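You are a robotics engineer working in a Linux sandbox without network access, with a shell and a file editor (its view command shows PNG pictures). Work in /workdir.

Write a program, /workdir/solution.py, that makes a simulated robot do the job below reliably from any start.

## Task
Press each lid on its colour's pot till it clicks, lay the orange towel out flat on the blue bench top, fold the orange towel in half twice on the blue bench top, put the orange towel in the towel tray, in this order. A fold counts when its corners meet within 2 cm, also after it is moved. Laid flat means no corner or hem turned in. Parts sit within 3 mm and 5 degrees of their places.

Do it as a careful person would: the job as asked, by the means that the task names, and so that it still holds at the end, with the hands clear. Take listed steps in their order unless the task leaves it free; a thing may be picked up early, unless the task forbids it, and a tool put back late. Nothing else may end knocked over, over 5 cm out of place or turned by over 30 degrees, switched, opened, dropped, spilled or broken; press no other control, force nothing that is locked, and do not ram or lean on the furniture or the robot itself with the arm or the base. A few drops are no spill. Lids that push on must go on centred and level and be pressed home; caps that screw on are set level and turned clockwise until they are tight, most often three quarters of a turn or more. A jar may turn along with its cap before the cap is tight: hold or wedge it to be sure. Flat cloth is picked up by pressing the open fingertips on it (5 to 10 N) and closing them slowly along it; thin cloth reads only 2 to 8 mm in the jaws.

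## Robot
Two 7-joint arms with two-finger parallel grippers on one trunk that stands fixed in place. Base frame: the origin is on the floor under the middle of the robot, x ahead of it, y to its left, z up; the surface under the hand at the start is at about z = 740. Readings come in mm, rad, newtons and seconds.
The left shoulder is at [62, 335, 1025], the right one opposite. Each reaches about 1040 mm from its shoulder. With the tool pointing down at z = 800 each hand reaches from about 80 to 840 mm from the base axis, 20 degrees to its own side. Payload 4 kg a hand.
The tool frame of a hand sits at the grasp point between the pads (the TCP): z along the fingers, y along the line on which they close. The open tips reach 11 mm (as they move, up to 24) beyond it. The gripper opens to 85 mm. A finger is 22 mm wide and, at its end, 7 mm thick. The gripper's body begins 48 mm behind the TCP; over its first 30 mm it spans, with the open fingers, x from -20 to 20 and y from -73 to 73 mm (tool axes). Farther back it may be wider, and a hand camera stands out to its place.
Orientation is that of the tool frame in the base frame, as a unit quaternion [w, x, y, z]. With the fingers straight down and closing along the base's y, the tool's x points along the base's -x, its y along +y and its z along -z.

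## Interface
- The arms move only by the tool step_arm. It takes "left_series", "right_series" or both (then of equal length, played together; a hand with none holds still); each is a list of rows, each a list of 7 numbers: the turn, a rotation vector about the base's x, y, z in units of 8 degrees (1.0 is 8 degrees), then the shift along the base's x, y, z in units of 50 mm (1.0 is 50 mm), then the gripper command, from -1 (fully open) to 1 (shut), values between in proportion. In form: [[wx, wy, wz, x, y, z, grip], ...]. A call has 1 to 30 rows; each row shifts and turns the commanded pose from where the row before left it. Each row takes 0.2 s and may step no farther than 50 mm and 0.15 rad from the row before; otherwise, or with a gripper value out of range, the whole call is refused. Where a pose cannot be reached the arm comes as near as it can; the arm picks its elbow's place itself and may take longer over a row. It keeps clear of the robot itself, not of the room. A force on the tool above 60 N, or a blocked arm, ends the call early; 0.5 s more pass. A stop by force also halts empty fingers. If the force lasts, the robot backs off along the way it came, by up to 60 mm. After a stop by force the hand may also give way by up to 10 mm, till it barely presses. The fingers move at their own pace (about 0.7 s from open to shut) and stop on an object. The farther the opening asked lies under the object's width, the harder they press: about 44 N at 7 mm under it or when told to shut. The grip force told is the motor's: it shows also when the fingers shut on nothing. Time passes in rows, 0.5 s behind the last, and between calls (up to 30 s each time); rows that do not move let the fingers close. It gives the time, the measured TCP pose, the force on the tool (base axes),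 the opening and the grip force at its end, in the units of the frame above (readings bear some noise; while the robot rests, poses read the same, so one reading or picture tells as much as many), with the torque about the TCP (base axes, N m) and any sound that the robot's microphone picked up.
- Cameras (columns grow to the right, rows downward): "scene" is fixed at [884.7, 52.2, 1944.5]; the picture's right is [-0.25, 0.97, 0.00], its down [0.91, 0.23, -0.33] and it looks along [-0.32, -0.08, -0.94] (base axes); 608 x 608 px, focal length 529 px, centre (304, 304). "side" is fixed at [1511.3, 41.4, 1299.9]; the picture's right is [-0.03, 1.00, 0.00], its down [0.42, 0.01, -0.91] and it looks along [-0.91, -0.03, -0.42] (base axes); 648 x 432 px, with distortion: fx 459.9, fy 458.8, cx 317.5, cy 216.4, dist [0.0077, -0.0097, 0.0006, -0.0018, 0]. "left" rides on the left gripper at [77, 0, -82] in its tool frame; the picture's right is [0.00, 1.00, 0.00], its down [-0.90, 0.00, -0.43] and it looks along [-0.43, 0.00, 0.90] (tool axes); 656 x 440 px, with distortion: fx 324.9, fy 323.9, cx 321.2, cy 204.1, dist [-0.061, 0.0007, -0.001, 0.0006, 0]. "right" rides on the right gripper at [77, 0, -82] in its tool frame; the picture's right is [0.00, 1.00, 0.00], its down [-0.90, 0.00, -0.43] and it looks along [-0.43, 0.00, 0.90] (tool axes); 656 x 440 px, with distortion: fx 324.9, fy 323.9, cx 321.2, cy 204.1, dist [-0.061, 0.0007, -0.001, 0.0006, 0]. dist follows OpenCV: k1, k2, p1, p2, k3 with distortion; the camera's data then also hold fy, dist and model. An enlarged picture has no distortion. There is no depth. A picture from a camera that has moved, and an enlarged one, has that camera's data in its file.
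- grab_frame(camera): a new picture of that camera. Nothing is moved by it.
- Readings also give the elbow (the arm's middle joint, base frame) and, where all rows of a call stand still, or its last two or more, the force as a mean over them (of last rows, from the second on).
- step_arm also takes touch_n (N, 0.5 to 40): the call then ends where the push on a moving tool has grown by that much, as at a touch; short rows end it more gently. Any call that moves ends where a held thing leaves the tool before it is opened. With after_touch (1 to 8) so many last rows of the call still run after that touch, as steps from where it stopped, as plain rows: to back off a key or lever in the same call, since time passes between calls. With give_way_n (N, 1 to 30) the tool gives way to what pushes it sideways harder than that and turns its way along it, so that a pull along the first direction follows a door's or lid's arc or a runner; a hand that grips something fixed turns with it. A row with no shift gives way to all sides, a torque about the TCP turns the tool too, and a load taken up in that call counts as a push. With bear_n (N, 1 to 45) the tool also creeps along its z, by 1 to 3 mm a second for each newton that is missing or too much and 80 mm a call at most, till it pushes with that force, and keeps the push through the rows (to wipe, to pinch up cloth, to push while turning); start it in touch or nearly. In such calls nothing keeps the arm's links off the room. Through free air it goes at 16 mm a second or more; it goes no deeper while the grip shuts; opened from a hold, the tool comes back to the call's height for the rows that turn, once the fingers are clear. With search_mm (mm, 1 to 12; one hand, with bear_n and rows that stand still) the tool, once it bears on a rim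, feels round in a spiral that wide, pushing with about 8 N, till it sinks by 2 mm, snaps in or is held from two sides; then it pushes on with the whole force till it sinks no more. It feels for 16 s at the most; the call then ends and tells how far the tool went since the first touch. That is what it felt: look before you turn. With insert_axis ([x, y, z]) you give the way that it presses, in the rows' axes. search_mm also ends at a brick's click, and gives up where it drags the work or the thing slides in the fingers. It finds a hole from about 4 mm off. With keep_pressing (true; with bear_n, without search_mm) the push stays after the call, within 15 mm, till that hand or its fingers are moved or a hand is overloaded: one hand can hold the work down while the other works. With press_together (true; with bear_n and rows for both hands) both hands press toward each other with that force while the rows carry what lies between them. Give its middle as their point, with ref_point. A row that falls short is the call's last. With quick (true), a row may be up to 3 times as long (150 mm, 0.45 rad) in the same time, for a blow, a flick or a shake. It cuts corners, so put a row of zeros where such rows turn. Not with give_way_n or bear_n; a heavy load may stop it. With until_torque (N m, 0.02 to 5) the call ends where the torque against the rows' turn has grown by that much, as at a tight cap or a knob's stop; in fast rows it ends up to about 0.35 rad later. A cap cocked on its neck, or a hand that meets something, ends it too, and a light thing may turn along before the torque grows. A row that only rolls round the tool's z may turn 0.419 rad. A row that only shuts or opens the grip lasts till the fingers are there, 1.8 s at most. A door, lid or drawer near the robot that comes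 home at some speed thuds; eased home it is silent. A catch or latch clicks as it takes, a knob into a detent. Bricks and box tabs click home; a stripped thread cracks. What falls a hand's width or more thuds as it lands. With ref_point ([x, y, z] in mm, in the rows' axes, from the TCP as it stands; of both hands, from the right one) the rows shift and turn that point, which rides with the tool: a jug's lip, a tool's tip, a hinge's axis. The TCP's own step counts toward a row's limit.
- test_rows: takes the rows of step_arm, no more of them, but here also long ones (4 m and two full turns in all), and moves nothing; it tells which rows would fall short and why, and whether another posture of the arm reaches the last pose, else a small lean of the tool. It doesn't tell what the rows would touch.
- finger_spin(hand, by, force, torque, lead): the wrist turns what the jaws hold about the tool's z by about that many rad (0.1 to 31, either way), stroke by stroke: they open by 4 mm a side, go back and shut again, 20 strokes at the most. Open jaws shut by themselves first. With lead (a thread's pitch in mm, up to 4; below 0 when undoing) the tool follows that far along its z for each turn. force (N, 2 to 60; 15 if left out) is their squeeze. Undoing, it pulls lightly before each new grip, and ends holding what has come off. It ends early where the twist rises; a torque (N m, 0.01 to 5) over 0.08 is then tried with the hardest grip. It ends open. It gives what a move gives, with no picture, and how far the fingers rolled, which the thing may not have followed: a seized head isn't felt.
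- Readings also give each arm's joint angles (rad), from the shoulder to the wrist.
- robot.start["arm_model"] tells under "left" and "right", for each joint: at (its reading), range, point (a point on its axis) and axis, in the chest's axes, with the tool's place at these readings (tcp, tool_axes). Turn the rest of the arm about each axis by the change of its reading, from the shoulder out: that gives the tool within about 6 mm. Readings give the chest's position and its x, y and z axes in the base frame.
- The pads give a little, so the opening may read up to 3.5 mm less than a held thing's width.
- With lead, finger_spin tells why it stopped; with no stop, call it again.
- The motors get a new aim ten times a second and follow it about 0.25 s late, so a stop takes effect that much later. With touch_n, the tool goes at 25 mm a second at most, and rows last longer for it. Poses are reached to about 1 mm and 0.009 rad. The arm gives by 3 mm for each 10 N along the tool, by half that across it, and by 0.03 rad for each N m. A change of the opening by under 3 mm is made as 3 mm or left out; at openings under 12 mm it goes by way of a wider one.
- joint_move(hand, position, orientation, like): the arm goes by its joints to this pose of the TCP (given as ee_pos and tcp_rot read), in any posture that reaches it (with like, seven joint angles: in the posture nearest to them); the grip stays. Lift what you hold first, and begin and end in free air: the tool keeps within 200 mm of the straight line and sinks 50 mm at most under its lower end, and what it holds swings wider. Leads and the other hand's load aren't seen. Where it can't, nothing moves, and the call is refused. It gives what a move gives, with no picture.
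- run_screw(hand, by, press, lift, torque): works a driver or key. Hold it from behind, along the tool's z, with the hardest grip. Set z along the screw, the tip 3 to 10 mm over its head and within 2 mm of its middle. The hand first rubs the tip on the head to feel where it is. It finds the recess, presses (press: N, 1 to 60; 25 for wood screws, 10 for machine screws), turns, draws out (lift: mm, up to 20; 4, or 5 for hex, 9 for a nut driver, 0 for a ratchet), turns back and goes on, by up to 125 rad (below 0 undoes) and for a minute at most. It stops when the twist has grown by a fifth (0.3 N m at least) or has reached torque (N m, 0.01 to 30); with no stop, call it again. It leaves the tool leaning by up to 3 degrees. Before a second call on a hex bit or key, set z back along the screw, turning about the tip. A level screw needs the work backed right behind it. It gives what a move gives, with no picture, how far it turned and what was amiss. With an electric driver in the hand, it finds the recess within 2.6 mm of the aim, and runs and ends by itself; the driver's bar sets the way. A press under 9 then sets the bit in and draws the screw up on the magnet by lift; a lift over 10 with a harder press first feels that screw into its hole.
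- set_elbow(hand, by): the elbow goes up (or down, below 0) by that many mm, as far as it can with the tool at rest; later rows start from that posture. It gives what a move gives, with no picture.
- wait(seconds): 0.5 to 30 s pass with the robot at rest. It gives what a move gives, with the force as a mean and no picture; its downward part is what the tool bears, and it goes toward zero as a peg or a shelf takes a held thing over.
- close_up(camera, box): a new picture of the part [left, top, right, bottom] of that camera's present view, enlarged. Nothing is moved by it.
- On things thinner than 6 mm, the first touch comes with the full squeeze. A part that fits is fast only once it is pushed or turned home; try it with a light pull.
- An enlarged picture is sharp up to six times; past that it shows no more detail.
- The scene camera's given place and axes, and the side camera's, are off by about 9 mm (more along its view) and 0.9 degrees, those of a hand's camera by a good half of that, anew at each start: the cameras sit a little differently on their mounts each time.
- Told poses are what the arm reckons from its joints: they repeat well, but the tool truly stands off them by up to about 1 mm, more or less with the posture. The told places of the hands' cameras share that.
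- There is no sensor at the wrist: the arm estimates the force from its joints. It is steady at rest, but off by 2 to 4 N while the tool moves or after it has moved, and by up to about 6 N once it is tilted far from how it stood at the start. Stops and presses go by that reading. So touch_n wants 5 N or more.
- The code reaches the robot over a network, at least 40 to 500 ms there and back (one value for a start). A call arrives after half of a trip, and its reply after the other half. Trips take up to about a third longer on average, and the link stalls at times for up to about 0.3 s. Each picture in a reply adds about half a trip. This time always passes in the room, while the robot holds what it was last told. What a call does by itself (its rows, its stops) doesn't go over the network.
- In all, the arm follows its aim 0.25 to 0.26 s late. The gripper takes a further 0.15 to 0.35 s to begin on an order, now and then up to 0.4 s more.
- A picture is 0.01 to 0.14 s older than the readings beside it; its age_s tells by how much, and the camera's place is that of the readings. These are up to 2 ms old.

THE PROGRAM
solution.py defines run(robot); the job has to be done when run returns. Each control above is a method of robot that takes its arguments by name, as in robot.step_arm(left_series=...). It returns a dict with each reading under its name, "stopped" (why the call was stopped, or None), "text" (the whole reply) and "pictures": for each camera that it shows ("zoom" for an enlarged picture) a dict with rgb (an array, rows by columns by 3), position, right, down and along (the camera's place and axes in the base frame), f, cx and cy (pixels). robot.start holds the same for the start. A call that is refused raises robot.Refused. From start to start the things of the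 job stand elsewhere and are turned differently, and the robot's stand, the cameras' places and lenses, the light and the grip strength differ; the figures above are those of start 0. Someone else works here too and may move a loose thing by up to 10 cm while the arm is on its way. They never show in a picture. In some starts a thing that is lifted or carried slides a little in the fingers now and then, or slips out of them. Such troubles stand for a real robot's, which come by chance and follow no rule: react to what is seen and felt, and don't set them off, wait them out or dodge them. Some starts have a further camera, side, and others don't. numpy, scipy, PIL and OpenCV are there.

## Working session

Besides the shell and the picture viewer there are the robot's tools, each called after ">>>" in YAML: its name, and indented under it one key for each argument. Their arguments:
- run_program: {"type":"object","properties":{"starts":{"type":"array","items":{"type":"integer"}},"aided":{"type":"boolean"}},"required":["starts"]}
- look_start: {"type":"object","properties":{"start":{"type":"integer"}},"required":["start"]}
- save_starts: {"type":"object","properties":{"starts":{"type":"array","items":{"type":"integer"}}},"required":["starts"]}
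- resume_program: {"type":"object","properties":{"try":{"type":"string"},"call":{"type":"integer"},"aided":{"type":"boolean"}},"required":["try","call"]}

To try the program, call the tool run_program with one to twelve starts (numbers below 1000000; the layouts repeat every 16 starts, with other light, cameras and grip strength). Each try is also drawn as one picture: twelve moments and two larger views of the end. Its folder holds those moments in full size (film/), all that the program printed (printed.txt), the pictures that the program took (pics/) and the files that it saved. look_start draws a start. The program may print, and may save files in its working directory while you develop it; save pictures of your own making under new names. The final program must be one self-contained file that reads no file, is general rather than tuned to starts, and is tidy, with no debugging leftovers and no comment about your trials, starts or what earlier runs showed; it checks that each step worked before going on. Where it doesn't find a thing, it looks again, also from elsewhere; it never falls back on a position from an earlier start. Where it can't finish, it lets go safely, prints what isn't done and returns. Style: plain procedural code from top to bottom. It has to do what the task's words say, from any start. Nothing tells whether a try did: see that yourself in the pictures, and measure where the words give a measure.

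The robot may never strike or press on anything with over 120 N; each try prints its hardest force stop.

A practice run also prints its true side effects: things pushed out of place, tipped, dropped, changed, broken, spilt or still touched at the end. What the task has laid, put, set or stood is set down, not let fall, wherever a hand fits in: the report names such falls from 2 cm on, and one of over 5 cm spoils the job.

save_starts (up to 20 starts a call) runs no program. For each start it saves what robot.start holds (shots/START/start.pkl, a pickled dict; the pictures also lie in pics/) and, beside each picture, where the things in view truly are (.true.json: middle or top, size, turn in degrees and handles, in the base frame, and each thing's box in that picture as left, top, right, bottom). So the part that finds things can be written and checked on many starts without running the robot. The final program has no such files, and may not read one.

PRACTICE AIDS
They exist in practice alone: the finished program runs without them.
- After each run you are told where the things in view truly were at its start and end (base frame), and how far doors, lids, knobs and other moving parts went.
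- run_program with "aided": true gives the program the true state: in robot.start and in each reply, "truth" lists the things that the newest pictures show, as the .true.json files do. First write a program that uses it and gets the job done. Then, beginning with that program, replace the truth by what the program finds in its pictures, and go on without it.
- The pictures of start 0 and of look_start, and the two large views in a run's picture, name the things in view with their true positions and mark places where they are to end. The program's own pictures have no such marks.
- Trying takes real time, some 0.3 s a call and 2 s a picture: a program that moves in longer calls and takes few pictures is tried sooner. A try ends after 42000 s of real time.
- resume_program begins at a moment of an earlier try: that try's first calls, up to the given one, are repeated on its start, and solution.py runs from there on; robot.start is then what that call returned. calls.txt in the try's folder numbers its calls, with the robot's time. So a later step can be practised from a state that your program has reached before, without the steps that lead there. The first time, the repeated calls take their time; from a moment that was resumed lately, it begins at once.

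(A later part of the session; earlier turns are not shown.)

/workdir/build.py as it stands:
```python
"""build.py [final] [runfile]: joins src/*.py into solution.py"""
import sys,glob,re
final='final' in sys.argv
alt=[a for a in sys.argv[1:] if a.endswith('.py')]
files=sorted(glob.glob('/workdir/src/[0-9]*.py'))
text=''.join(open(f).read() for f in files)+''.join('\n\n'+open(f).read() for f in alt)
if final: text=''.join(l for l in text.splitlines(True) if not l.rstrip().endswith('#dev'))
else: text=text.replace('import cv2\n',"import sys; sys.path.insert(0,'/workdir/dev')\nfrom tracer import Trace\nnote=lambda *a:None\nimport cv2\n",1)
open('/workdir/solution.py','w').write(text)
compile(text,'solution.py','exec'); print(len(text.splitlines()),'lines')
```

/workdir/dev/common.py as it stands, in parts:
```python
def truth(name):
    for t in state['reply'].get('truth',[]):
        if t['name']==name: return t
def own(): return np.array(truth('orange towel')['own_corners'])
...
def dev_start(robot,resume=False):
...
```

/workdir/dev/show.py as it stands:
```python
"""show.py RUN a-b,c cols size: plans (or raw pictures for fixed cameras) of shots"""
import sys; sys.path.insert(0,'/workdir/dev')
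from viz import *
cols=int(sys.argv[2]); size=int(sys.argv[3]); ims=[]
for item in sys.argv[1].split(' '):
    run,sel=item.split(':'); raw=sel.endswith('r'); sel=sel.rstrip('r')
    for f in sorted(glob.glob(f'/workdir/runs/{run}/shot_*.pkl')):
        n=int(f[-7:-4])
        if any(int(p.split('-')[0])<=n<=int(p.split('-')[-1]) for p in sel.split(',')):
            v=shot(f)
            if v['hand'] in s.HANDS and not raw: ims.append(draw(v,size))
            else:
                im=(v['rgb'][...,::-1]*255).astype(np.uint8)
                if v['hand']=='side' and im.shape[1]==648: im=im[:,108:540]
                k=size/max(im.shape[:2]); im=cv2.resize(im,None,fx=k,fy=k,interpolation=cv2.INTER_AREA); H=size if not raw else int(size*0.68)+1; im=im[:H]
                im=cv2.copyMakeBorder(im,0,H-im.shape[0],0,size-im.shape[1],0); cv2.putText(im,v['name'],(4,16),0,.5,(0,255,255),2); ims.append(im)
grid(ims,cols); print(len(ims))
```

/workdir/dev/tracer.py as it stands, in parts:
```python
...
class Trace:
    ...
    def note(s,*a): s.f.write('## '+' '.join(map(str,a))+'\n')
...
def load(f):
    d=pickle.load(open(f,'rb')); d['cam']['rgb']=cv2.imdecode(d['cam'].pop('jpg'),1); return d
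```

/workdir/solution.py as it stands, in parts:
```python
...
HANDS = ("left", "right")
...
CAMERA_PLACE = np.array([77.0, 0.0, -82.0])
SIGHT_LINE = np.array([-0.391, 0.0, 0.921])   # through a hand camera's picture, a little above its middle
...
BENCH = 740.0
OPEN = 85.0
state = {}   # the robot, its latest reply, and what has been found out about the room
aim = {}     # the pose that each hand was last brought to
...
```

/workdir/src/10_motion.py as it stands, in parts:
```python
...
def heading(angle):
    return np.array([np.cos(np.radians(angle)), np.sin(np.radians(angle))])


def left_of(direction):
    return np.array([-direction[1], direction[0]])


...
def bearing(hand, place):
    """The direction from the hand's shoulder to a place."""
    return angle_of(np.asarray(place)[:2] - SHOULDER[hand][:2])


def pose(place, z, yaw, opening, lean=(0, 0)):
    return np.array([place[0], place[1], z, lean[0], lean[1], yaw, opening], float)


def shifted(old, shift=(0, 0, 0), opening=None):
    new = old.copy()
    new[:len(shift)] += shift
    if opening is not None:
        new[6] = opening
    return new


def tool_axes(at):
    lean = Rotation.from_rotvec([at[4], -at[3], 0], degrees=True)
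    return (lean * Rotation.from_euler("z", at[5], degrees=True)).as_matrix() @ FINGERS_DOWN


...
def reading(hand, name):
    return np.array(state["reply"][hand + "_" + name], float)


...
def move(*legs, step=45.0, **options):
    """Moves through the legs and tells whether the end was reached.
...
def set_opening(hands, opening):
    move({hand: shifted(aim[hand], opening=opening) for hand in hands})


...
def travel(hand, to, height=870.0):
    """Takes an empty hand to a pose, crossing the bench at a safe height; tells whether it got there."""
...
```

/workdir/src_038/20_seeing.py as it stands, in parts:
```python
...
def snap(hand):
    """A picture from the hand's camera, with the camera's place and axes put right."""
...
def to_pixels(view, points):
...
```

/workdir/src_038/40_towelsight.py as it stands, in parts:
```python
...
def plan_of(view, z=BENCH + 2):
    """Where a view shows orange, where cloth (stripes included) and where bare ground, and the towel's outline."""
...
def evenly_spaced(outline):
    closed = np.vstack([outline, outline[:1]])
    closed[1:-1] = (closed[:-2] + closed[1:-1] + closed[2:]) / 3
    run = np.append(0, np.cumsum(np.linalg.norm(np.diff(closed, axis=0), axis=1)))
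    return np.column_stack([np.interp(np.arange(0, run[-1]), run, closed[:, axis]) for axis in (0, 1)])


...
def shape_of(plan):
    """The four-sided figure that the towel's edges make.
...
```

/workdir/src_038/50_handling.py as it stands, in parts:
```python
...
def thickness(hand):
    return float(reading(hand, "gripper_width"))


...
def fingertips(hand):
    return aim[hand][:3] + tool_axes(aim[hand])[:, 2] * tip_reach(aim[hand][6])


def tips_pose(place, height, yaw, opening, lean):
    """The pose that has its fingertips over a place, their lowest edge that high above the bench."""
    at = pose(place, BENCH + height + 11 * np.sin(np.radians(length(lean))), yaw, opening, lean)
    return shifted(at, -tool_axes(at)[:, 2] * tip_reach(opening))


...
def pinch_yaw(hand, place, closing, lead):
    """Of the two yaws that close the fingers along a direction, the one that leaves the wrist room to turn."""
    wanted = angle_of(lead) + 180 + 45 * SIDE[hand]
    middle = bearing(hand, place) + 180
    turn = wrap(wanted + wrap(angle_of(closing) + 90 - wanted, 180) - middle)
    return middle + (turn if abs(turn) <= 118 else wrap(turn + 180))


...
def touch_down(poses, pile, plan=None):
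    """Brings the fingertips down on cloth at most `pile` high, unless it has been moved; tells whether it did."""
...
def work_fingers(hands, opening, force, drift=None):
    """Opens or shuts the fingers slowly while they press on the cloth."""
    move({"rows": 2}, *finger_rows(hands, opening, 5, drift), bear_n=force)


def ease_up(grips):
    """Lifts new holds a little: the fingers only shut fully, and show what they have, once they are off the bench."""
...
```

```bash
cd /workdir; sed -n '240,252p' runs/038_start105/calls.txt | cut -c1-160; grep -E '^## (calib|strip|tray)' runs/038_start105/trace.txt | cut -c1-200; cat dev/tracer.py; python3 -c "
import pickle; M=pickle.load(open('dev/mounts.pkl','rb')); print({k:{h:v.round(4) for h,v in m.items()} for k,m in list(M.items())[:2]}, list(M))"; python3 -c "import mujoco" 2>&1 | tail -1
```

```text
240 406.5 s step_arm
241 407.9 s step_arm
242 408.0 s grab_frame
243 413.2 s step_arm
244 416.1 s step_arm
245 420.1 s step_arm
246 422.6 s step_arm
247 423.4 s step_arm
248 423.6 s grab_frame
249 427.7 s step_arm
250 431.4 s step_arm
251 432.2 s step_arm
252 432.3 s grab_frame
## calib right 16 [  4.6  -3.5 -10. ] [-0.13  0.17  0.14] rms 0.19 [[406.3, -400.5], [482.4, -400.4], [558.4, -400.4], [634.1, -400.3]]
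## calib left 19 [ 4.7 -2.3 -1.3] [ 0.48 -0.29 -0.49] rms 0.36 [[406.3, -400.5], [482.4, -400.4], [558.4, -400.4], [634.1, -400.3]]
## tray [592. 321.] -5 [300. 226.]
## tray [592. 329.] -5 [301. 240.]
## strip 321.0 [-370.  197.]
"""Development wrapper: writes each call, its reply and the truth to trace.txt; keeps pictures with their state."""
import numpy as np, time, pickle, sys, builtins, cv2
class Trace:
    def __init__(s,robot):
        s.r=robot; s.start=robot.start; s.Refused=robot.Refused; s.f=open('trace.txt','w',buffering=1); s.n=0; s.t0=time.time(); s.state=robot.start
    def note(s,*a): s.f.write('## '+' '.join(map(str,a))+'\n')
    def __getattr__(s,name):
        def call(**kw):
            try: r=getattr(s.r,name)(**kw)
            except s.Refused as e:
                s.f.write(f'REFUSED {name} {e}\n'); raise
            s.n+=1
            opts={k:(len(v) if k.endswith('series') else v) for k,v in kw.items() if k not in('like','orientation')}
            fr=sys._getframe(1); who=[]
            while fr and fr.f_code.co_name!='run' and len(who)<4: who.append(fr.f_code.co_name); fr=fr.f_back
            line=f"{s.n} {name[:4]} {'<'.join(w for w in who if w not in('move','<genexpr>'))} {' '.join(f'{k[:5]}={v}' for k,v in opts.items())}"
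            if 'time' in r:
                s.state=r
                line+=f" t={r['time']} real={time.time()-s.t0:.0f}"
                for h in('left','right'):
                    if h+'_series' in kw or kw.get('hand')==h: line+=f"\n     {h[0]} {r[h+'_ee_pos']} F={r[h+'_ft_force']} w={r[h+'_gripper_width']} g={r[h+'_grasp_force']} q={np.round(r[h+'_joint angles'],1).tolist()}"
                ex=[l for l in r['text'].split('\n') if not l.startswith(('time','left_','right_','chest')) and 'joints allow' not in l and not l.startswith('stops so far')]
                if ex: line+='\n     !! '+' | '.join(ex)
                for t in r.get('truth',[]):
                    if t['name']=='orange towel':
                        x=f"\n     towel {np.round(t['own_corners']).astype(int).tolist()} open={t['lies_open']} top={t['top_z']}"
                        if x!=getattr(s,'__dict__').get('lt'): line+=x; s.lt=x
                    elif 'lid' in t['name']:
                        x=(t['centre'],t['tilt'])
                        if x!=s.__dict__.get(t['name']): line+=f"\n     {t['name']} {x}"; s.__dict__[t['name']]=x
            elif name=='test_rows': line+=' '+r['text']
            for c,p in r['pictures'].items():
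                q={k:v for k,v in p.items() if k!='rgb'}; q['jpg']=cv2.imencode('.png',p['rgb'])[1]
                pickle.dump(dict(mount=dict(sys._getframe(1).f_globals.get('mount',{})),cam=q,camera=kw.get('camera'),who=who,truth=r.get('truth'),state={k:v for k,v in s.state.items() if k not in('pictures','text')}),open(f'shot_{s.n:03d}.pkl','wb'))
            s.f.write(line+'\n')
            return r
        return call
def load(f):
    d=pickle.load(open(f,'rb')); d['cam']['rgb']=cv2.imdecode(d['cam'].pop('jpg'),1); return d
{8: {'left': array([-7.5880e-01, -4.8938e+00,  6.4757e+00,  4.6000e-03,  8.0000e-04,
        1.2000e-03]), 'right': array([ 3.5366e+00,  3.1399e+00, -4.7935e+00,  5.7000e-03,  7.0000e-04,
        1.4000e-03])}, 10: {'left': array([ 2.2872e+00,  1.9350e-01, -3.8178e+00,  3.5000e-03, -1.0000e-03,
       -3.8000e-03]), 'right': array([ 6.94570e+00, -8.23820e+00, -1.18396e+01, -1.80000e-03,
       -6.00000e-04, -4.10000e-03])}} [8, 10, 6, 0, 13, 3, 5, 1, 12, 2, 15, 4, 33, 36, 45, 42, 37, 38, 35, 40, 34, 32, 47, 46]
```

```bash
cd /workdir; python3 dev/show.py '038_start105:248 038_start106:246 038_start103:267 038_start108:404 038_start110:245 038_start103:288-292' 3 520
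```

```text
6
```

View /workdir/v/a.png

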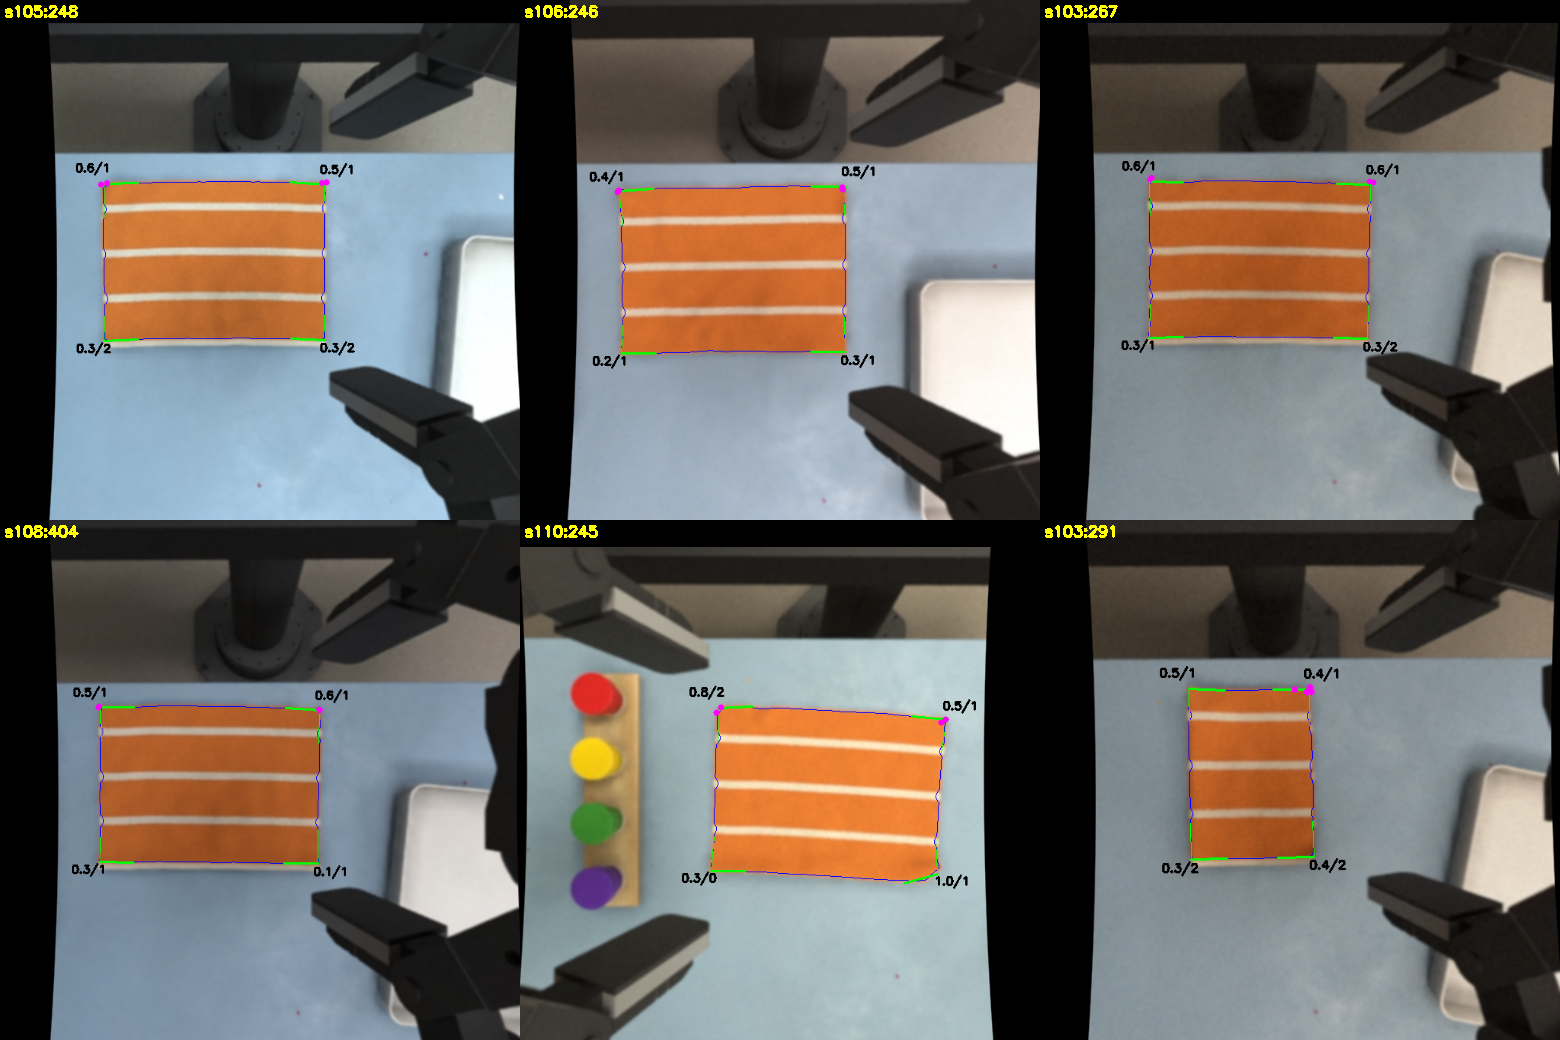

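```bash
cd /tmp; python3 -c "import mujoco; print(mujoco.__version__)"; echo rc=$?; python3 -c "import numba" ; which gcc g++ cc; free -g | head -2
```

```text
3.10.0
rc=0
               total        used        free      shared  buff/cache   available
Mem:               3           0           3           0           0           3Traceback (most recent call last):
  File "<string>", line 1, in <module>
    import numba
ModuleNotFoundError: No module named 'numba'
which: no gcc in (/usr/local/sbin:/usr/local/bin:/usr/sbin:/usr/bin:/sbin:/bin)
which: no g++ in (/usr/local/sbin:/usr/local/bin:/usr/sbin:/usr/bin:/sbin:/bin)
which: no cc in (/usr/local/sbin:/usr/local/bin:/usr/sbin:/usr/bin:/sbin:/bin)
```

```bash
cd /workdir; python3 - <<'E'
import pickle,numpy as np
M=pickle.load(open('dev/mounts.pkl','rb'))
M[105]={'right':np.array([4.6,-3.5,-10.,*np.radians([-0.13,0.17,0.14])]),'left':np.array([4.7,-2.3,-1.3,*np.radians([0.48,-0.29,-0.49])])}
pickle.dump(M,open('dev/mounts.pkl','wb'))
E
cat >> dev/common.py <<'E'
def slant_pose(hand,target,distance,extra,turn=0):
    out=bearing(hand,target)+turn; at=pose((0,0),0,out+180,OPEN,(23+extra)*heading(out))
    at[:3]=target-tool_axes(at)@(CAMERA_PLACE+distance*SIGHT_LINE); return at
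def zoom(hand,target,half=55):
    v=snap(hand); c=to_pixels(v,target)[0]; c=np.clip(c,[half*1.5,half],[655-half*1.5,439-half])
    state['robot'].close_up(camera=hand,box=[int(c[0]-half*1.5),int(c[1]-half),int(c[0]+half*1.5),int(c[1]+half)])
def moved(tag,o0):
    note('MOVED',tag,np.round(own()-o0).astype(int).tolist(),'top',truth('orange towel')['top_z'],[(thickness(h),float(reading(h,'grasp_force'))) for h in HANDS],np.round(fingertips('right'),1))
E
cat > dev/exp15.py <<'E'
TH,OUT,PUSH,DRIFT=20,8,16,6
def run(robot):
    dev_start(robot,True); state['near']=321.; state['middle']=-86.5
    plan=plan_of(snap('left')); shape=shape_of(plan); o0=own()
    line=left_of(shape['along'])*np.sign(left_of(shape['along'])[0])
    pts=evenly_spaced(plan['outline']); d=pts-shape['centre']; hem=pts[(np.abs(d@left_of(line))<22)&(d@line<0)].mean(0)
    note('hem',hem,o0.tolist()); T=np.append(hem+10*line,BENCH+8)
    travel('left',slant_pose('left',T,300,45,-12))
    zoom('left',T,40)
    at=tips_pose(hem+line*(11*np.cos(np.radians(TH))-OUT),-2,pinch_yaw('right',hem,left_of(line),line),40,TH*line)
    touch_down({'right':at},6); moved('down',o0); zoom('left',T,40)
    move({'rows':2},{'right':shifted(aim['right'],PUSH*line)},step=4,bear_n=6); moved('pushed',o0); zoom('left',T,40)
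    work_fingers(['right'],0,7,{'right':DRIFT*line}); moved('shut',o0); zoom('left',T,40)
    ease_up({'right':(hem,left_of(line),line)}); moved('eased',o0); zoom('left',T+[0,0,10],40)
    move({'right':shifted(aim['right'],[0,0,40])},step=10); moved('lifted',o0); zoom('left',T+[0,0,30],60)
E
python3 build.py dev/common.py dev/exp15.py; cat dev/dry.py | head -60
```

```text
1606 lines
"""crash check: runs the towel code on stored pictures with a robot that does as told"""
import sys,traceback; sys.path.insert(0,'/workdir/dev')
from viz import *
from solution import *
def fake_move(*legs,step=45,**o):
    for leg in legs:
        for h in HANDS:
            if h in leg: aim[h]=leg[h].copy(); assert aim[h].shape==(7,) and np.isfinite(aim[h]).all()
    state['reply']['time']+=3
    return True
s.move=fake_move; s.thickness=lambda h:4.5; s.reading=lambda h,n:0; s.side_view=lambda:0; s.raise_elbow=lambda h:0; s.report=lambda t:0
s.note=lambda *a:print('   ',*a) if a[0].split()[0] in('ACTION','STAGE','strokes','tray','strip','keeper') else None
def setup():
    state.update(near=330.,middle=20.,twist={},reply={'time':0},deadline=150,rack=(np.array([520.,-250]),heading(0),RACK_HALF),tray=(np.array([537.,434]),heading(-19),TRAY_HALF))
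    for h in HANDS: aim[h]=rest_pose(h)
for f in ['012_start1/shot_005','012_start1/shot_056','012_start1/shot_066','012_start0/shot_179','012_start5/shot_140','012_start4/shot_126','022_start1/shot_016','026_start1/shot_013']:
    v=shot(f'/workdir/runs/{f}.pkl'); s.snap=lambda h:v; setup(); print(f); s.find_tray=lambda x:0
    for fn in (lambda:spread_towel(False),lambda:fold_across(plan_of(v)),lambda:fold_again(plan_of(v)),lambda:put_in_tray(plan_of(v))):
        try: setup(); fn(); print('  ok')
        except (Lost,Trouble) as e: print('  ',type(e).__name__)
v=shot('/workdir/runs/012_start1/shot_066.pkl'); print(find_near_edge())
```

>>> resume_program:
  try: "038_start105"
  call: 248
  aided: true

```text
start 105: the program ran to its end; ended at 460 s after 33 calls; force stops 0; side effects: cu towel is still touched; picture: runs/039_start105/film.png
truly, at the start (base frame, mm): red pot lid middle [569.0, -550.0, 746.0], turned 15.0 degrees; yellow pot lid middle [754.0, -382.0, 746.0], turned 174.0 degrees; green pot lid middle [707.0, -514.0, 746.0], turned -136.0 degrees; purple pot lid middle [472.0, -515.0, 746.0], turned 153.0 degrees; orange towel middle [623.0, -16.0, 758.0], its own corners [[634.0, -37.0, 741.0], [691.0, -107.0, 758.0], [699.0, -28.0, 741.0], [551.0, 97.0, 741.0]], 29% lying open; blue bench top top [680.0, -100.0, 740.0], turned -90.0 degrees; tray top [592.0, 329.0, 744.0], turned -95.0 degrees
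truly, at the end (base frame, mm): red pot lid middle [406.0, -400.0, 783.0], turned 26.0 degrees; yellow pot lid middle [482.0, -400.0, 783.0], turned 169.0 degrees; green pot lid middle [558.0, -400.0, 783.0], turned -128.0 degrees; purple pot lid middle [634.0, -400.0, 783.0], turned 171.0 degrees; orange towel middle [470.0, -89.0, 749.0], its own corners [[363.0, -232.0, 741.0], [361.0, 41.0, 741.0], [355.0, 23.0, 743.0], [360.0, -195.0, 741.0]], 48% lying open; blue bench top top [680.0, -100.0, 740.0], turned -90.0 degrees; tray top [592.0, 329.0, 744.0], turned -95.0 degrees; towel tray middle [592.0, 329.0, 757.0], turned -95.0 degrees
```

```bash
cd /workdir; cut -c1-260 runs/039_start105/trace.txt | grep -v '^[0-9]* \(grab\|clos\)'; ls runs/039_start105/pics
```

```text
1 step snap left_=1 t=424.5 real=3
     l [460.0, -4.6, 1063.6] F=[-0.9, 0.3, 0.2] w=85.3 g=0.1 q=[0.1, 0.4, -0.6, 1.4, -0.1, 1.1, 1.0]
     red pot lid ([406.0, -400.0, 783.0], 0)
     yellow pot lid ([482.0, -400.0, 783.0], 0)
     green pot lid ([558.0, -400.0, 783.0], 0)
     purple pot lid ([634.0, -400.0, 783.0], 0)
     towel [[364, -238, 741], [362, 56, 741], [361, 62, 743], [362, -230, 743]] open=0.5 top=752.0
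## shape [464. -88.] -90 [292. 208.] [4.  0.2] [1.6 0.2 3.  6.6] 1.4
## hem [360.         -88.49164606] [[364.0, -238.0, 741.0], [362.0, 56.0, 741.0], [361.0, 62.0, 743.0], [362.0, -230.0, 743.0]]
3 step cross<travel left_=11 t=427.2 real=12
     l [353.8, 40.2, 931.9] F=[-1.8, 0.4, 0.5] w=85.3 g=0.1 q=[-0.6, 0.9, -1.4, 2.5, -0.6, -0.4, 1.6]
     !! left hand out of reach, approached as far as the arm can: row 7 (row 7: joint 4 at its end (1 is at the shoulder); short by 6.0 mm and 0.017 rad)
4 set_ raise_elbow<travel hand=left by=200 t=430.4 real=21
     l [354.2, 40.4, 931.7] F=[-1.7, 0.3, 0.4] w=85.3 g=0.1 q=[-0.5, 0.6, -1.0, 2.5, 0.6, -0.4, 0.4]
     !! left hand out of reach, approached as far as the arm can: row 1
5 set_ raise_elbow<travel hand=right by=200 t=431.3 real=24
     r [391.1, -555.9, 999.6] F=[-0.1, 0.0, -2.6] w=85.0 g=0.0 q=[-0.3, 0.3, 0.3, 1.7, -0.1, 1.2, 0.1]
     !! right hand out of reach, approached as far as the arm can: row 1
6 step cross<travel left_=4 t=432.1 real=26
     l [354.2, 40.4, 931.7] F=[-1.7, 0.3, 0.5] w=85.3 g=0.0 q=[-0.5, 0.6, -1.0, 2.5, 0.6, -0.4, 0.4]
     !! left hand out of reach, approached as far as the arm can: row 1 (row 1: joint 4 at its end (1 is at the shoulder); short by 28.0 mm and 0.105 rad)
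7 step travel left_=1 t=432.9 real=28
     l [354.3, 40.4, 931.7] F=[-1.8, 0.4, 0.4] w=85.3 g=0.1 q=[-0.5, 0.6, -1.0, 2.5, 0.6, -0.4, 0.4]
REFUSED joint_move it found no way there; nothing moved
8 step snap<zoom left_=1 t=433.8 real=31
     l [354.2, 40.4, 931.7] F=[-1.8, 0.4, 0.4] w=85.3 g=0.1 q=[-0.5, 0.6, -1.0, 2.5, 0.6, -0.4, 0.4]
11 step cross<travel right=12 t=438.1 real=45
     r [354.9, -89.4, 808.5] F=[0.3, 1.3, -3.6] w=40.0 g=0.0 q=[1.1, 0.5, 0.3, 2.3, 0.7, 0.2, -1.6]
12 step touch_down right=2 t=439.1 real=48
     r [355.4, -87.7, 775.6] F=[0.3, 1.6, -3.4] w=40.0 g=0.0 q=[1.3, 0.6, 0.5, 2.3, 0.8, 0.0, -1.7]
13 step touch_down right=3 touch=6 t=440.6 real=59
     r [354.7, -88.1, 764.8] F=[0.3, 1.6, -2.2] w=40.0 g=0.1 q=[1.3, 0.7, 0.5, 2.3, 0.8, -0.0, -1.7]
     !! stopped in row 3 (right hand): the force on the tool changed by as much as was asked; the commanded pose now lies on the row's line, as far along as the tool got
## MOVED down [[0, 0, 0], [0, 0, 0], [0, 0, 0], [0, 0, 0]] top 752.0 [(85.3, 0.1), (40.0, 0.1)] [362.3 -88.1 743.6]
14 step snap<zoom left_=1 t=441.3 real=66
     l [354.3, 40.4, 931.7] F=[-2.1, 0.6, 0.3] w=85.3 g=0.1 q=[-0.5, 0.6, -1.0, 2.5, 0.6, -0.4, 0.4]
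17 step  right=6 bear_=6 t=443.4 real=92
     r [369.3, -88.7, 764.9] F=[-3.0, 2.4, 3.4] w=40.3 g=0.4 q=[1.2, 0.7, 0.4, 2.3, 0.8, -0.0, -1.6]
     towel [[364, -235, 741], [363, 53, 741], [361, 57, 743], [362, -228, 742]] open=0.49 top=758.0
## MOVED pushed [[0, 3, 0], [1, -3, 0], [0, -5, 0], [0, 2, -1]] top 758.0 [(85.3, 0.2), (40.3, 0.4)] [376.9 -88.7 743.7]
18 step snap<zoom left_=1 t=444.2 real=102
     l [354.1, 40.4, 931.7] F=[-2.0, 0.5, 0.4] w=85.3 g=0.0 q=[-0.5, 0.6, -1.0, 2.5, 0.6, -0.4, 0.4]
21 step work_fingers right=10 bear_=7 t=453.0 real=196
     r [375.2, -89.2, 766.3] F=[-2.7, 0.6, 5.2] w=2.2 g=32.3 q=[1.2, 0.7, 0.4, 2.3, 0.8, -0.0, -1.6]
     towel [[364, -232, 741], [361, 41, 741], [359, 42, 743], [361, -215, 741]] open=0.48 top=765.0
## MOVED shut [[0, 6, 0], [-1, -15, 0], [-2, -20, 0], [-1, 15, -2]] top 765.0 [(85.3, 0.0), (2.2, 32.3)] [383.3 -89.2 743.7]
22 step snap<zoom left_=1 t=453.8 real=204
     l [354.1, 40.4, 931.7] F=[-2.0, 0.5, 0.3] w=85.3 g=0.0 q=[-0.5, 0.6, -1.0, 2.5, 0.6, -0.4, 0.4]
25 step ease_up right=6 t=455.8 real=224
     r [376.4, -88.3, 778.6] F=[1.2, 0.9, -3.1] w=2.2 g=31.7 q=[1.1, 0.6, 0.4, 2.3, 0.8, 0.0, -1.6]
     towel [[364, -232, 741], [361, 41, 741], [359, 42, 743], [361, -214, 742]] open=0.48 top=770.0
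## pinched right [360. -88.] w 2.2 g 31.7 lean 20 twist 180
## MOVED eased [[0, 6, 0], [-1, -15, 0], [-2, -20, 0], [-1, 16, -1]] top 770.0 [(85.3, 0.0), (2.2, 31.7)] [384.6 -88.2 756.1]
26 step snap<zoom left_=1 t=456.6 real=229
     l [354.3, 40.4, 931.7] F=[-2.3, 0.1, 0.3] w=85.3 g=0.1 q=[-0.5, 0.6, -1.1, 2.5, 0.5, -0.4, 0.4]
     towel [[364, -232, 741], [361, 41, 741], [359, 41, 743], [361, -214, 742]] open=0.48 top=770.0
29 step  right=4 t=459.1 real=256
     r [376.3, -87.8, 817.5] F=[-0.8, 2.6, -3.9] w=2.2 g=31.5 q=[1.0, 0.5, 0.2, 2.3, 0.7, 0.2, -1.5]
     towel [[363, -232, 741], [361, 41, 741], [355, 23, 743], [360, -195, 741]] open=0.48 top=809.0
## MOVED lifted [[-1, 6, 0], [-1, -15, 0], [-6, -39, 0], [-2, 35, -2]] top 809.0 [(85.3, 0.0), (2.2, 31.5)] [384.5 -87.8 795. ]
30 step snap<zoom left_=1 t=459.8 real=263
     l [354.3, 40.4, 931.7] F=[-2.2, 0.1, 0.3] w=85.3 g=0.1 q=[-0.5, 0.6, -1.1, 2.5, 0.5, -0.4, 0.4]
287_left.json
287_left.png
289_left.json
289_left.png
298_left.json
298_left.png
299_zoom.json
299_zoom.png
304_left.json
304_left.png
305_zoom.json
305_zoom.png
308_left.json
308_left.png
309_zoom.json
309_zoom.png
313_left.json
313_left.png
314_zoom.json
314_zoom.png
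317_left.json
317_left.png
318_zoom.json
318_zoom.png
321_left.json
321_left.png
322_zoom.json
322_zoom.png
```

```bash
cd /workdir; cat > dev/zs.py <<'E'
"""zs.py RUN pattern cols width: sheet of a try's pictures"""
import sys,glob,cv2,numpy as np
fs=sorted(glob.glob(f'/workdir/runs/{sys.argv[1]}/pics/*{sys.argv[2]}*.png')); cols=int(sys.argv[3]); W=int(sys.argv[4])
if len(sys.argv)>5: fs=eval('fs['+sys.argv[5]+']')
ims=[]
for f in fs:
    im=cv2.imread(f); H=int(W*0.67); im=cv2.resize(im,(W,H),interpolation=cv2.INTER_AREA); cv2.putText(im,f.split('/')[-1],(4,16),0,.5,(0,255,255),2); ims.append(im)
while len(ims)%cols: ims.append(ims[0]*0)
cv2.imwrite('/workdir/v/a.png',np.vstack([np.hstack(ims[i:i+cols]) for i in range(0,len(ims),cols)])); print(len(fs))
E
python3 dev/zs.py 039_start105 zoom 2 760
```

```text
6
```

View /workdir/v/a.png

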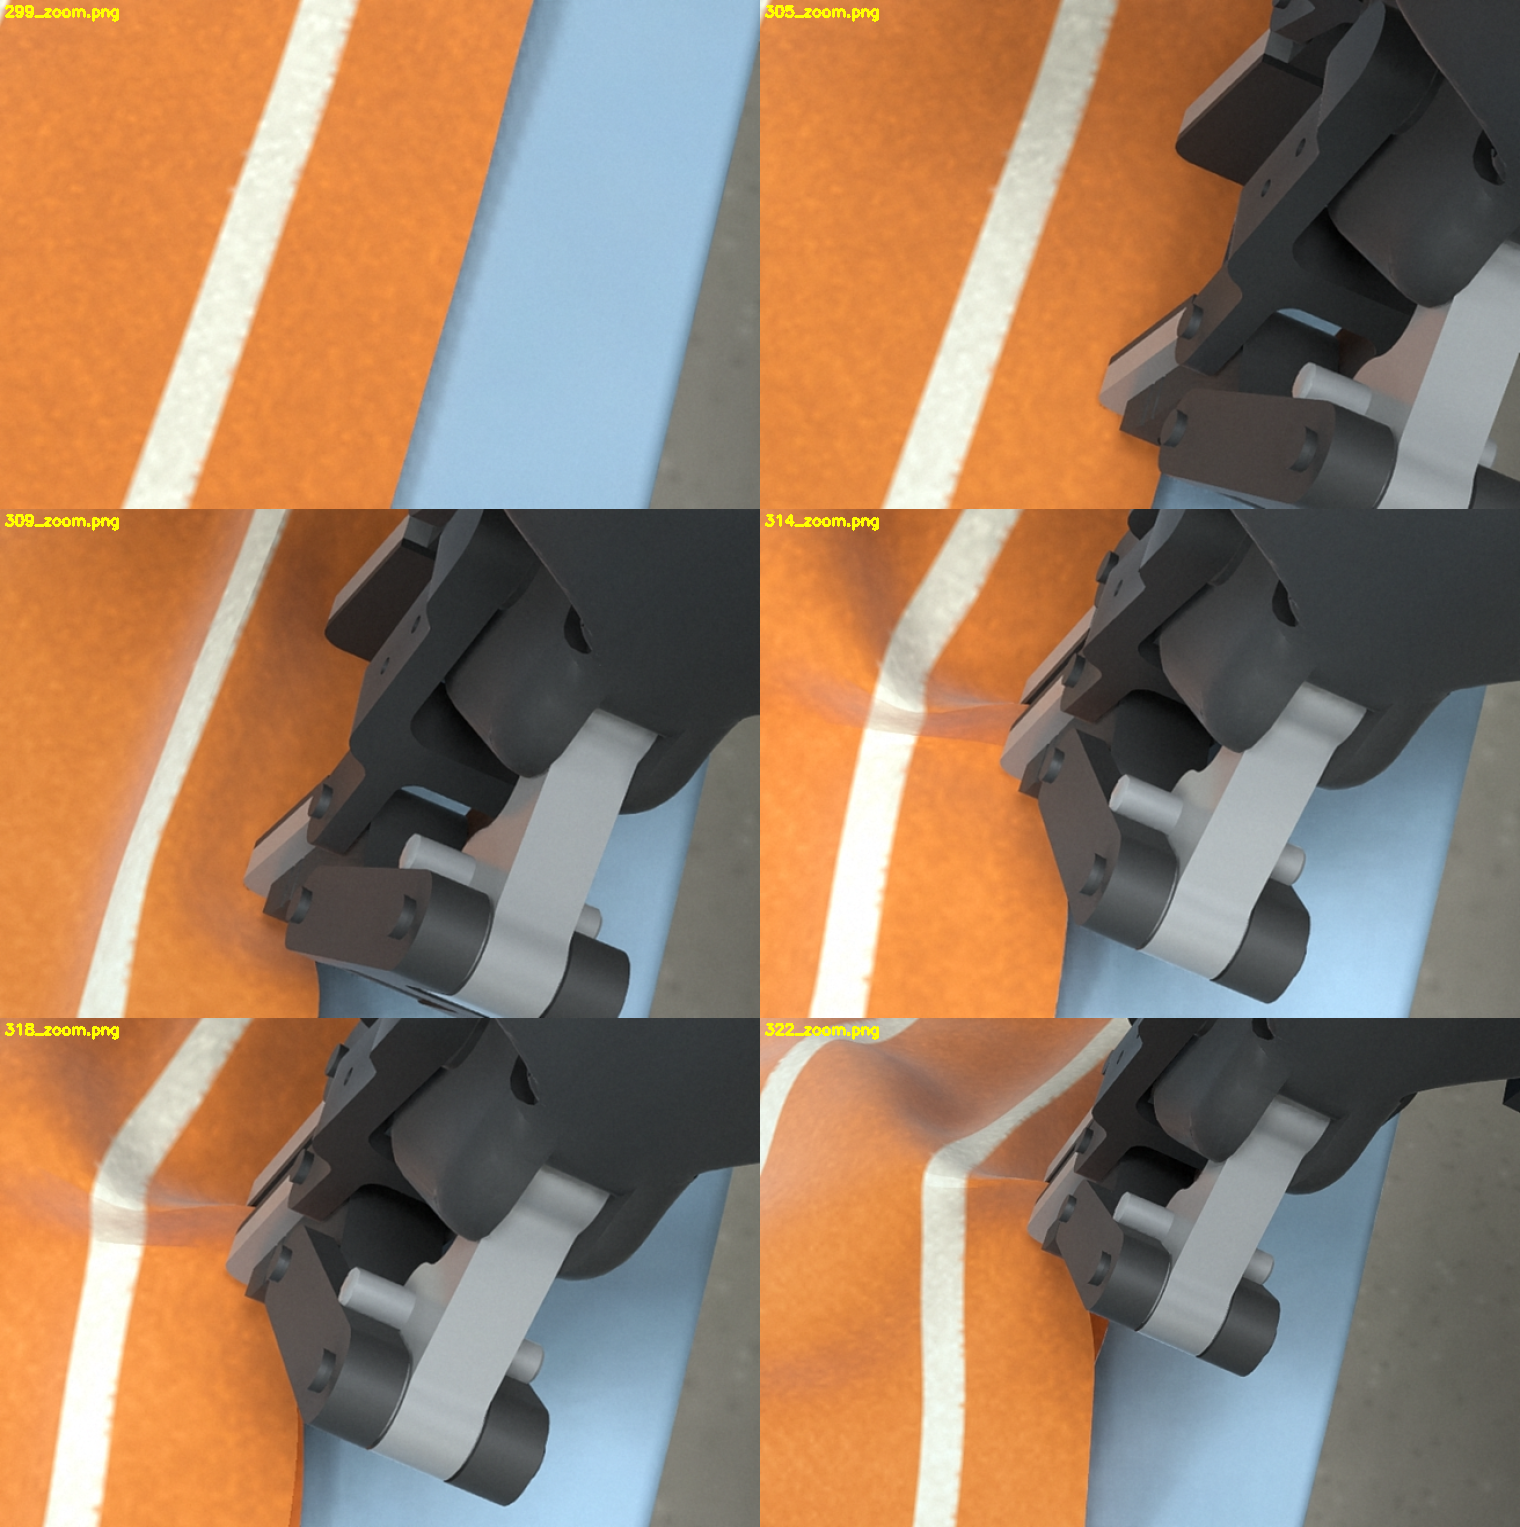

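```bash
cd /workdir; cat > dev/exp16.py <<'E'
def hem_point(plan,near,line,half=12):
    pts=evenly_spaced(plan['outline']); d=pts-near
    return pts[(np.abs(d@left_of(line))<half)&(np.abs(d@line)<40)].mean(0)
def edge_pose(hem,line,inside,th,op=40):
    return tips_pose(hem+line*(11*np.cos(np.radians(th))+inside),-2,pinch_yaw('right',hem,left_of(line),line),op,th*line)
def finish(o0,hem,line):
    moved('shut',o0); ease_up({'right':(hem,left_of(line),line)}); moved('eased',o0); zoom('right',fingertips('right'),70)
    move({'right':shifted(aim['right'],[0,0,40])},step=10); moved('lifted',o0)
def relook(hem,line,o0):
    move({'right':shifted(aim['right'],[0,0,45])},step=15); moved('off',o0)
    new=hem_point(plan_of(snap('right'),BENCH+1),hem,line); note('hem now',new); zoom('right',np.append(new,BENCH),70); return new
def run(robot):
    import os; V=int(os.getcwd().split('/')[-1][:3])
    dev_start(robot,True); state['near']=321.; state['middle']=-86.5
    o0=own(); line=heading(0); hem=np.array([360.,-88.5]); R=['right']
    move({'left':shifted(aim['left'],[0,250,0])})
    if V==40:
        touch_down({'right':edge_pose(hem,line,6,20)},6)
        move({'rows':2},{'right':shifted(aim['right'],26*line)},step=4,bear_n=6); moved('pushed',o0)
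        hem=relook(hem,line,o0); at=edge_pose(hem,line,2,20)
        move({'right':shifted(at,[0,0,20])},{'right':shifted(at,[0,0,10])},step=20); move({'right':at},step=5,touch_n=6); moved('down',o0)
        work_fingers(R,0,8); finish(o0,hem,line)
    if V==41:
        touch_down({'right':edge_pose(hem,line,8,15)},6)
        move({'rows':4},bear_n=28) if 0 else move({'right':aim['right'],'rows':4},bear_n=28); moved('down',o0)
        work_fingers(R,0,28); finish(o0,hem,line)
    if V==42:
        touch_down({'right':edge_pose(hem,line,8,20)},6)
        work_fingers(R,0,8); moved('first',o0)
        move({'right':shifted(aim['right'],[0,0,6])},{'right':shifted(aim['right'],[*(20*line),6])},step=5); moved('shifted',o0)
        set_opening(R,40)
        hem=relook(hem,line,o0); at=edge_pose(hem,line,2,20,34)
        move({'right':shifted(at,[0,0,20])},{'right':shifted(at,[0,0,10])},step=20); move({'right':at},step=5,touch_n=6); moved('down',o0)
        work_fingers(R,0,8); finish(o0,hem,line)
E
python3 build.py dev/common.py dev/exp16.py
```

```text
1625 lines
```

>>> resume_program:
  try: "038_start105"
  call: 248
  aided: true

```text
start 105: the program ran to its end; ended at 449 s after 19 calls; force stops 0; side effects: cu towel is still touched; picture: runs/040_start105/film.png
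truly, at the start (base frame, mm): red pot lid middle [569.0, -550.0, 746.0], turned 15.0 degrees; yellow pot lid middle [754.0, -382.0, 746.0], turned 174.0 degrees; green pot lid middle [707.0, -514.0, 746.0], turned -136.0 degrees; purple pot lid middle [472.0, -515.0, 746.0], turned 153.0 degrees; orange towel middle [623.0, -16.0, 758.0], its own corners [[634.0, -37.0, 741.0], [691.0, -107.0, 758.0], [699.0, -28.0, 741.0], [551.0, 97.0, 741.0]], 29% lying open; blue bench top top [680.0, -100.0, 740.0], turned -90.0 degrees; tray top [592.0, 329.0, 744.0], turned -95.0 degrees
truly, at the end (base frame, mm): red pot lid middle [406.0, -400.0, 783.0], turned 26.0 degrees; yellow pot lid middle [482.0, -400.0, 783.0], turned 169.0 degrees; green pot lid middle [558.0, -400.0, 783.0], turned -128.0 degrees; purple pot lid middle [634.0, -400.0, 783.0], turned 171.0 degrees; orange towel middle [459.0, -88.0, 752.0], its own corners [[345.0, -199.0, 741.0], [345.0, 18.0, 741.0], [343.0, 21.0, 743.0], [345.0, -192.0, 742.0]], 45% lying open; blue bench top top [680.0, -100.0, 740.0], turned -90.0 degrees; tray top [592.0, 329.0, 744.0], turned -95.0 degrees; towel tray middle [592.0, 329.0, 757.0], turned -95.0 degrees
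```

>>> resume_program:
  try: "038_start105"
  call: 248
  aided: true

```text
start 105: the program ran to its end; ended at 480 s after 11 calls; force stops 0; side effects: cu towel is still touched; picture: runs/041_start105/film.png
truly, at the start (base frame, mm): red pot lid middle [569.0, -550.0, 746.0], turned 15.0 degrees; yellow pot lid middle [754.0, -382.0, 746.0], turned 174.0 degrees; green pot lid middle [707.0, -514.0, 746.0], turned -136.0 degrees; purple pot lid middle [472.0, -515.0, 746.0], turned 153.0 degrees; orange towel middle [623.0, -16.0, 758.0], its own corners [[634.0, -37.0, 741.0], [691.0, -107.0, 758.0], [699.0, -28.0, 741.0], [551.0, 97.0, 741.0]], 29% lying open; blue bench top top [680.0, -100.0, 740.0], turned -90.0 degrees; tray top [592.0, 329.0, 744.0], turned -95.0 degrees
truly, at the end (base frame, mm): red pot lid middle [406.0, -400.0, 783.0], turned 26.0 degrees; yellow pot lid middle [482.0, -400.0, 783.0], turned 169.0 degrees; green pot lid middle [558.0, -400.0, 783.0], turned -128.0 degrees; purple pot lid middle [634.0, -400.0, 783.0], turned 171.0 degrees; orange towel middle [454.0, -85.0, 749.0], its own corners [[340.0, -202.0, 741.0], [345.0, 26.0, 741.0], [342.0, 30.0, 743.0], [340.0, -194.0, 742.0]], 45% lying open; blue bench top top [680.0, -100.0, 740.0], turned -90.0 degrees; tray top [592.0, 329.0, 744.0], turned -95.0 degrees; towel tray middle [592.0, 329.0, 757.0], turned -95.0 degrees
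```

```bash
cd /workdir; for r in 040 041; do echo == $r; grep -E '^##|!!' runs/${r}_start105/trace.txt | cut -c1-220; done; python3 dev/zs.py '04[01]_start105' zoom 2 760
```

```text
== 040
     !! stopped in row 3 (right hand): the force on the tool changed by as much as was asked; the commanded pose now lies on the row's line, as far along as the tool got
## MOVED pushed [[1, 8, 0], [3, -8, 0], [2, -10, 0], [2, 8, -1]] top 759.0 [(85.3, 0.0), (40.3, 0.6)] [401.9 -87.7 745.9]
## MOVED off [[1, 3, 0], [2, -1, 0], [2, -2, 0], [1, 3, 0]] top 753.0 [(85.3, 0.1), (40.0, 0.0)] [402.4 -88.5 789.2]
## hem now [366.         -88.07677328]
     !! stopped in row 2 (right hand): the force on the tool changed by as much as was asked; the commanded pose now lies on the row's line, as far along as the tool got
## MOVED down [[1, 3, 0], [2, -1, 0], [2, -2, 0], [1, 3, 0]] top 752.0 [(85.3, 0.0), (40.3, 0.1)] [378.6 -88.  745.6]
## MOVED shut [[-8, 20, 0], [-3, -12, 0], [-4, -15, 0], [-7, 20, -1]] top 763.0 [(85.3, 0.1), (4.3, 31.8)] [380.9 -87.1 744.9]
## pinched right [366. -88.] w 4.0 g 32.0 lean 20 twist -180
## MOVED eased [[-8, 20, 0], [-4, -14, 0], [-5, -18, 0], [-7, 20, 0]] top 770.0 [(85.3, 0.1), (4.0, 32.0)] [381.  -88.  754.2]
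## MOVED lifted [[-19, 39, 0], [-17, -38, 0], [-18, -41, 0], [-17, 38, -1]] top 809.0 [(85.3, 0.1), (4.0, 31.8)] [380.5 -88.6 795.6]
== 041
     !! stopped in row 3 (right hand): the force on the tool changed by as much as was asked; the commanded pose now lies on the row's line, as far along as the tool got
## MOVED down [[-10, 16, 0], [-2, -5, 0], [-2, -6, 0], [-9, 15, -1]] top 761.0 [(85.3, 0.0), (43.2, 5.2)] [383.4 -85.7 742.1]
## MOVED shut [[-15, 25, 0], [-8, -14, 0], [-8, -14, 0], [-14, 25, -1]] top 764.0 [(85.3, 0.2), (44.3, 14.4)] [384.7 -84.5 736.8]
## pinched right [360. -88.] w 4.7 g 11.6 lean 15 twist -180
## MOVED eased [[-16, 28, 0], [-10, -17, 0], [-11, -19, 0], [-14, 28, -1]] top 765.0 [(85.3, 0.0), (4.7, 11.6)] [384.4 -87.3 745. ]
## MOVED lifted [[-24, 36, 0], [-17, -30, 0], [-19, -32, 0], [-22, 36, -1]] top 794.0 [(85.3, 0.0), (4.0, 31.6)] [383.8 -87.5 778.4]
3
```

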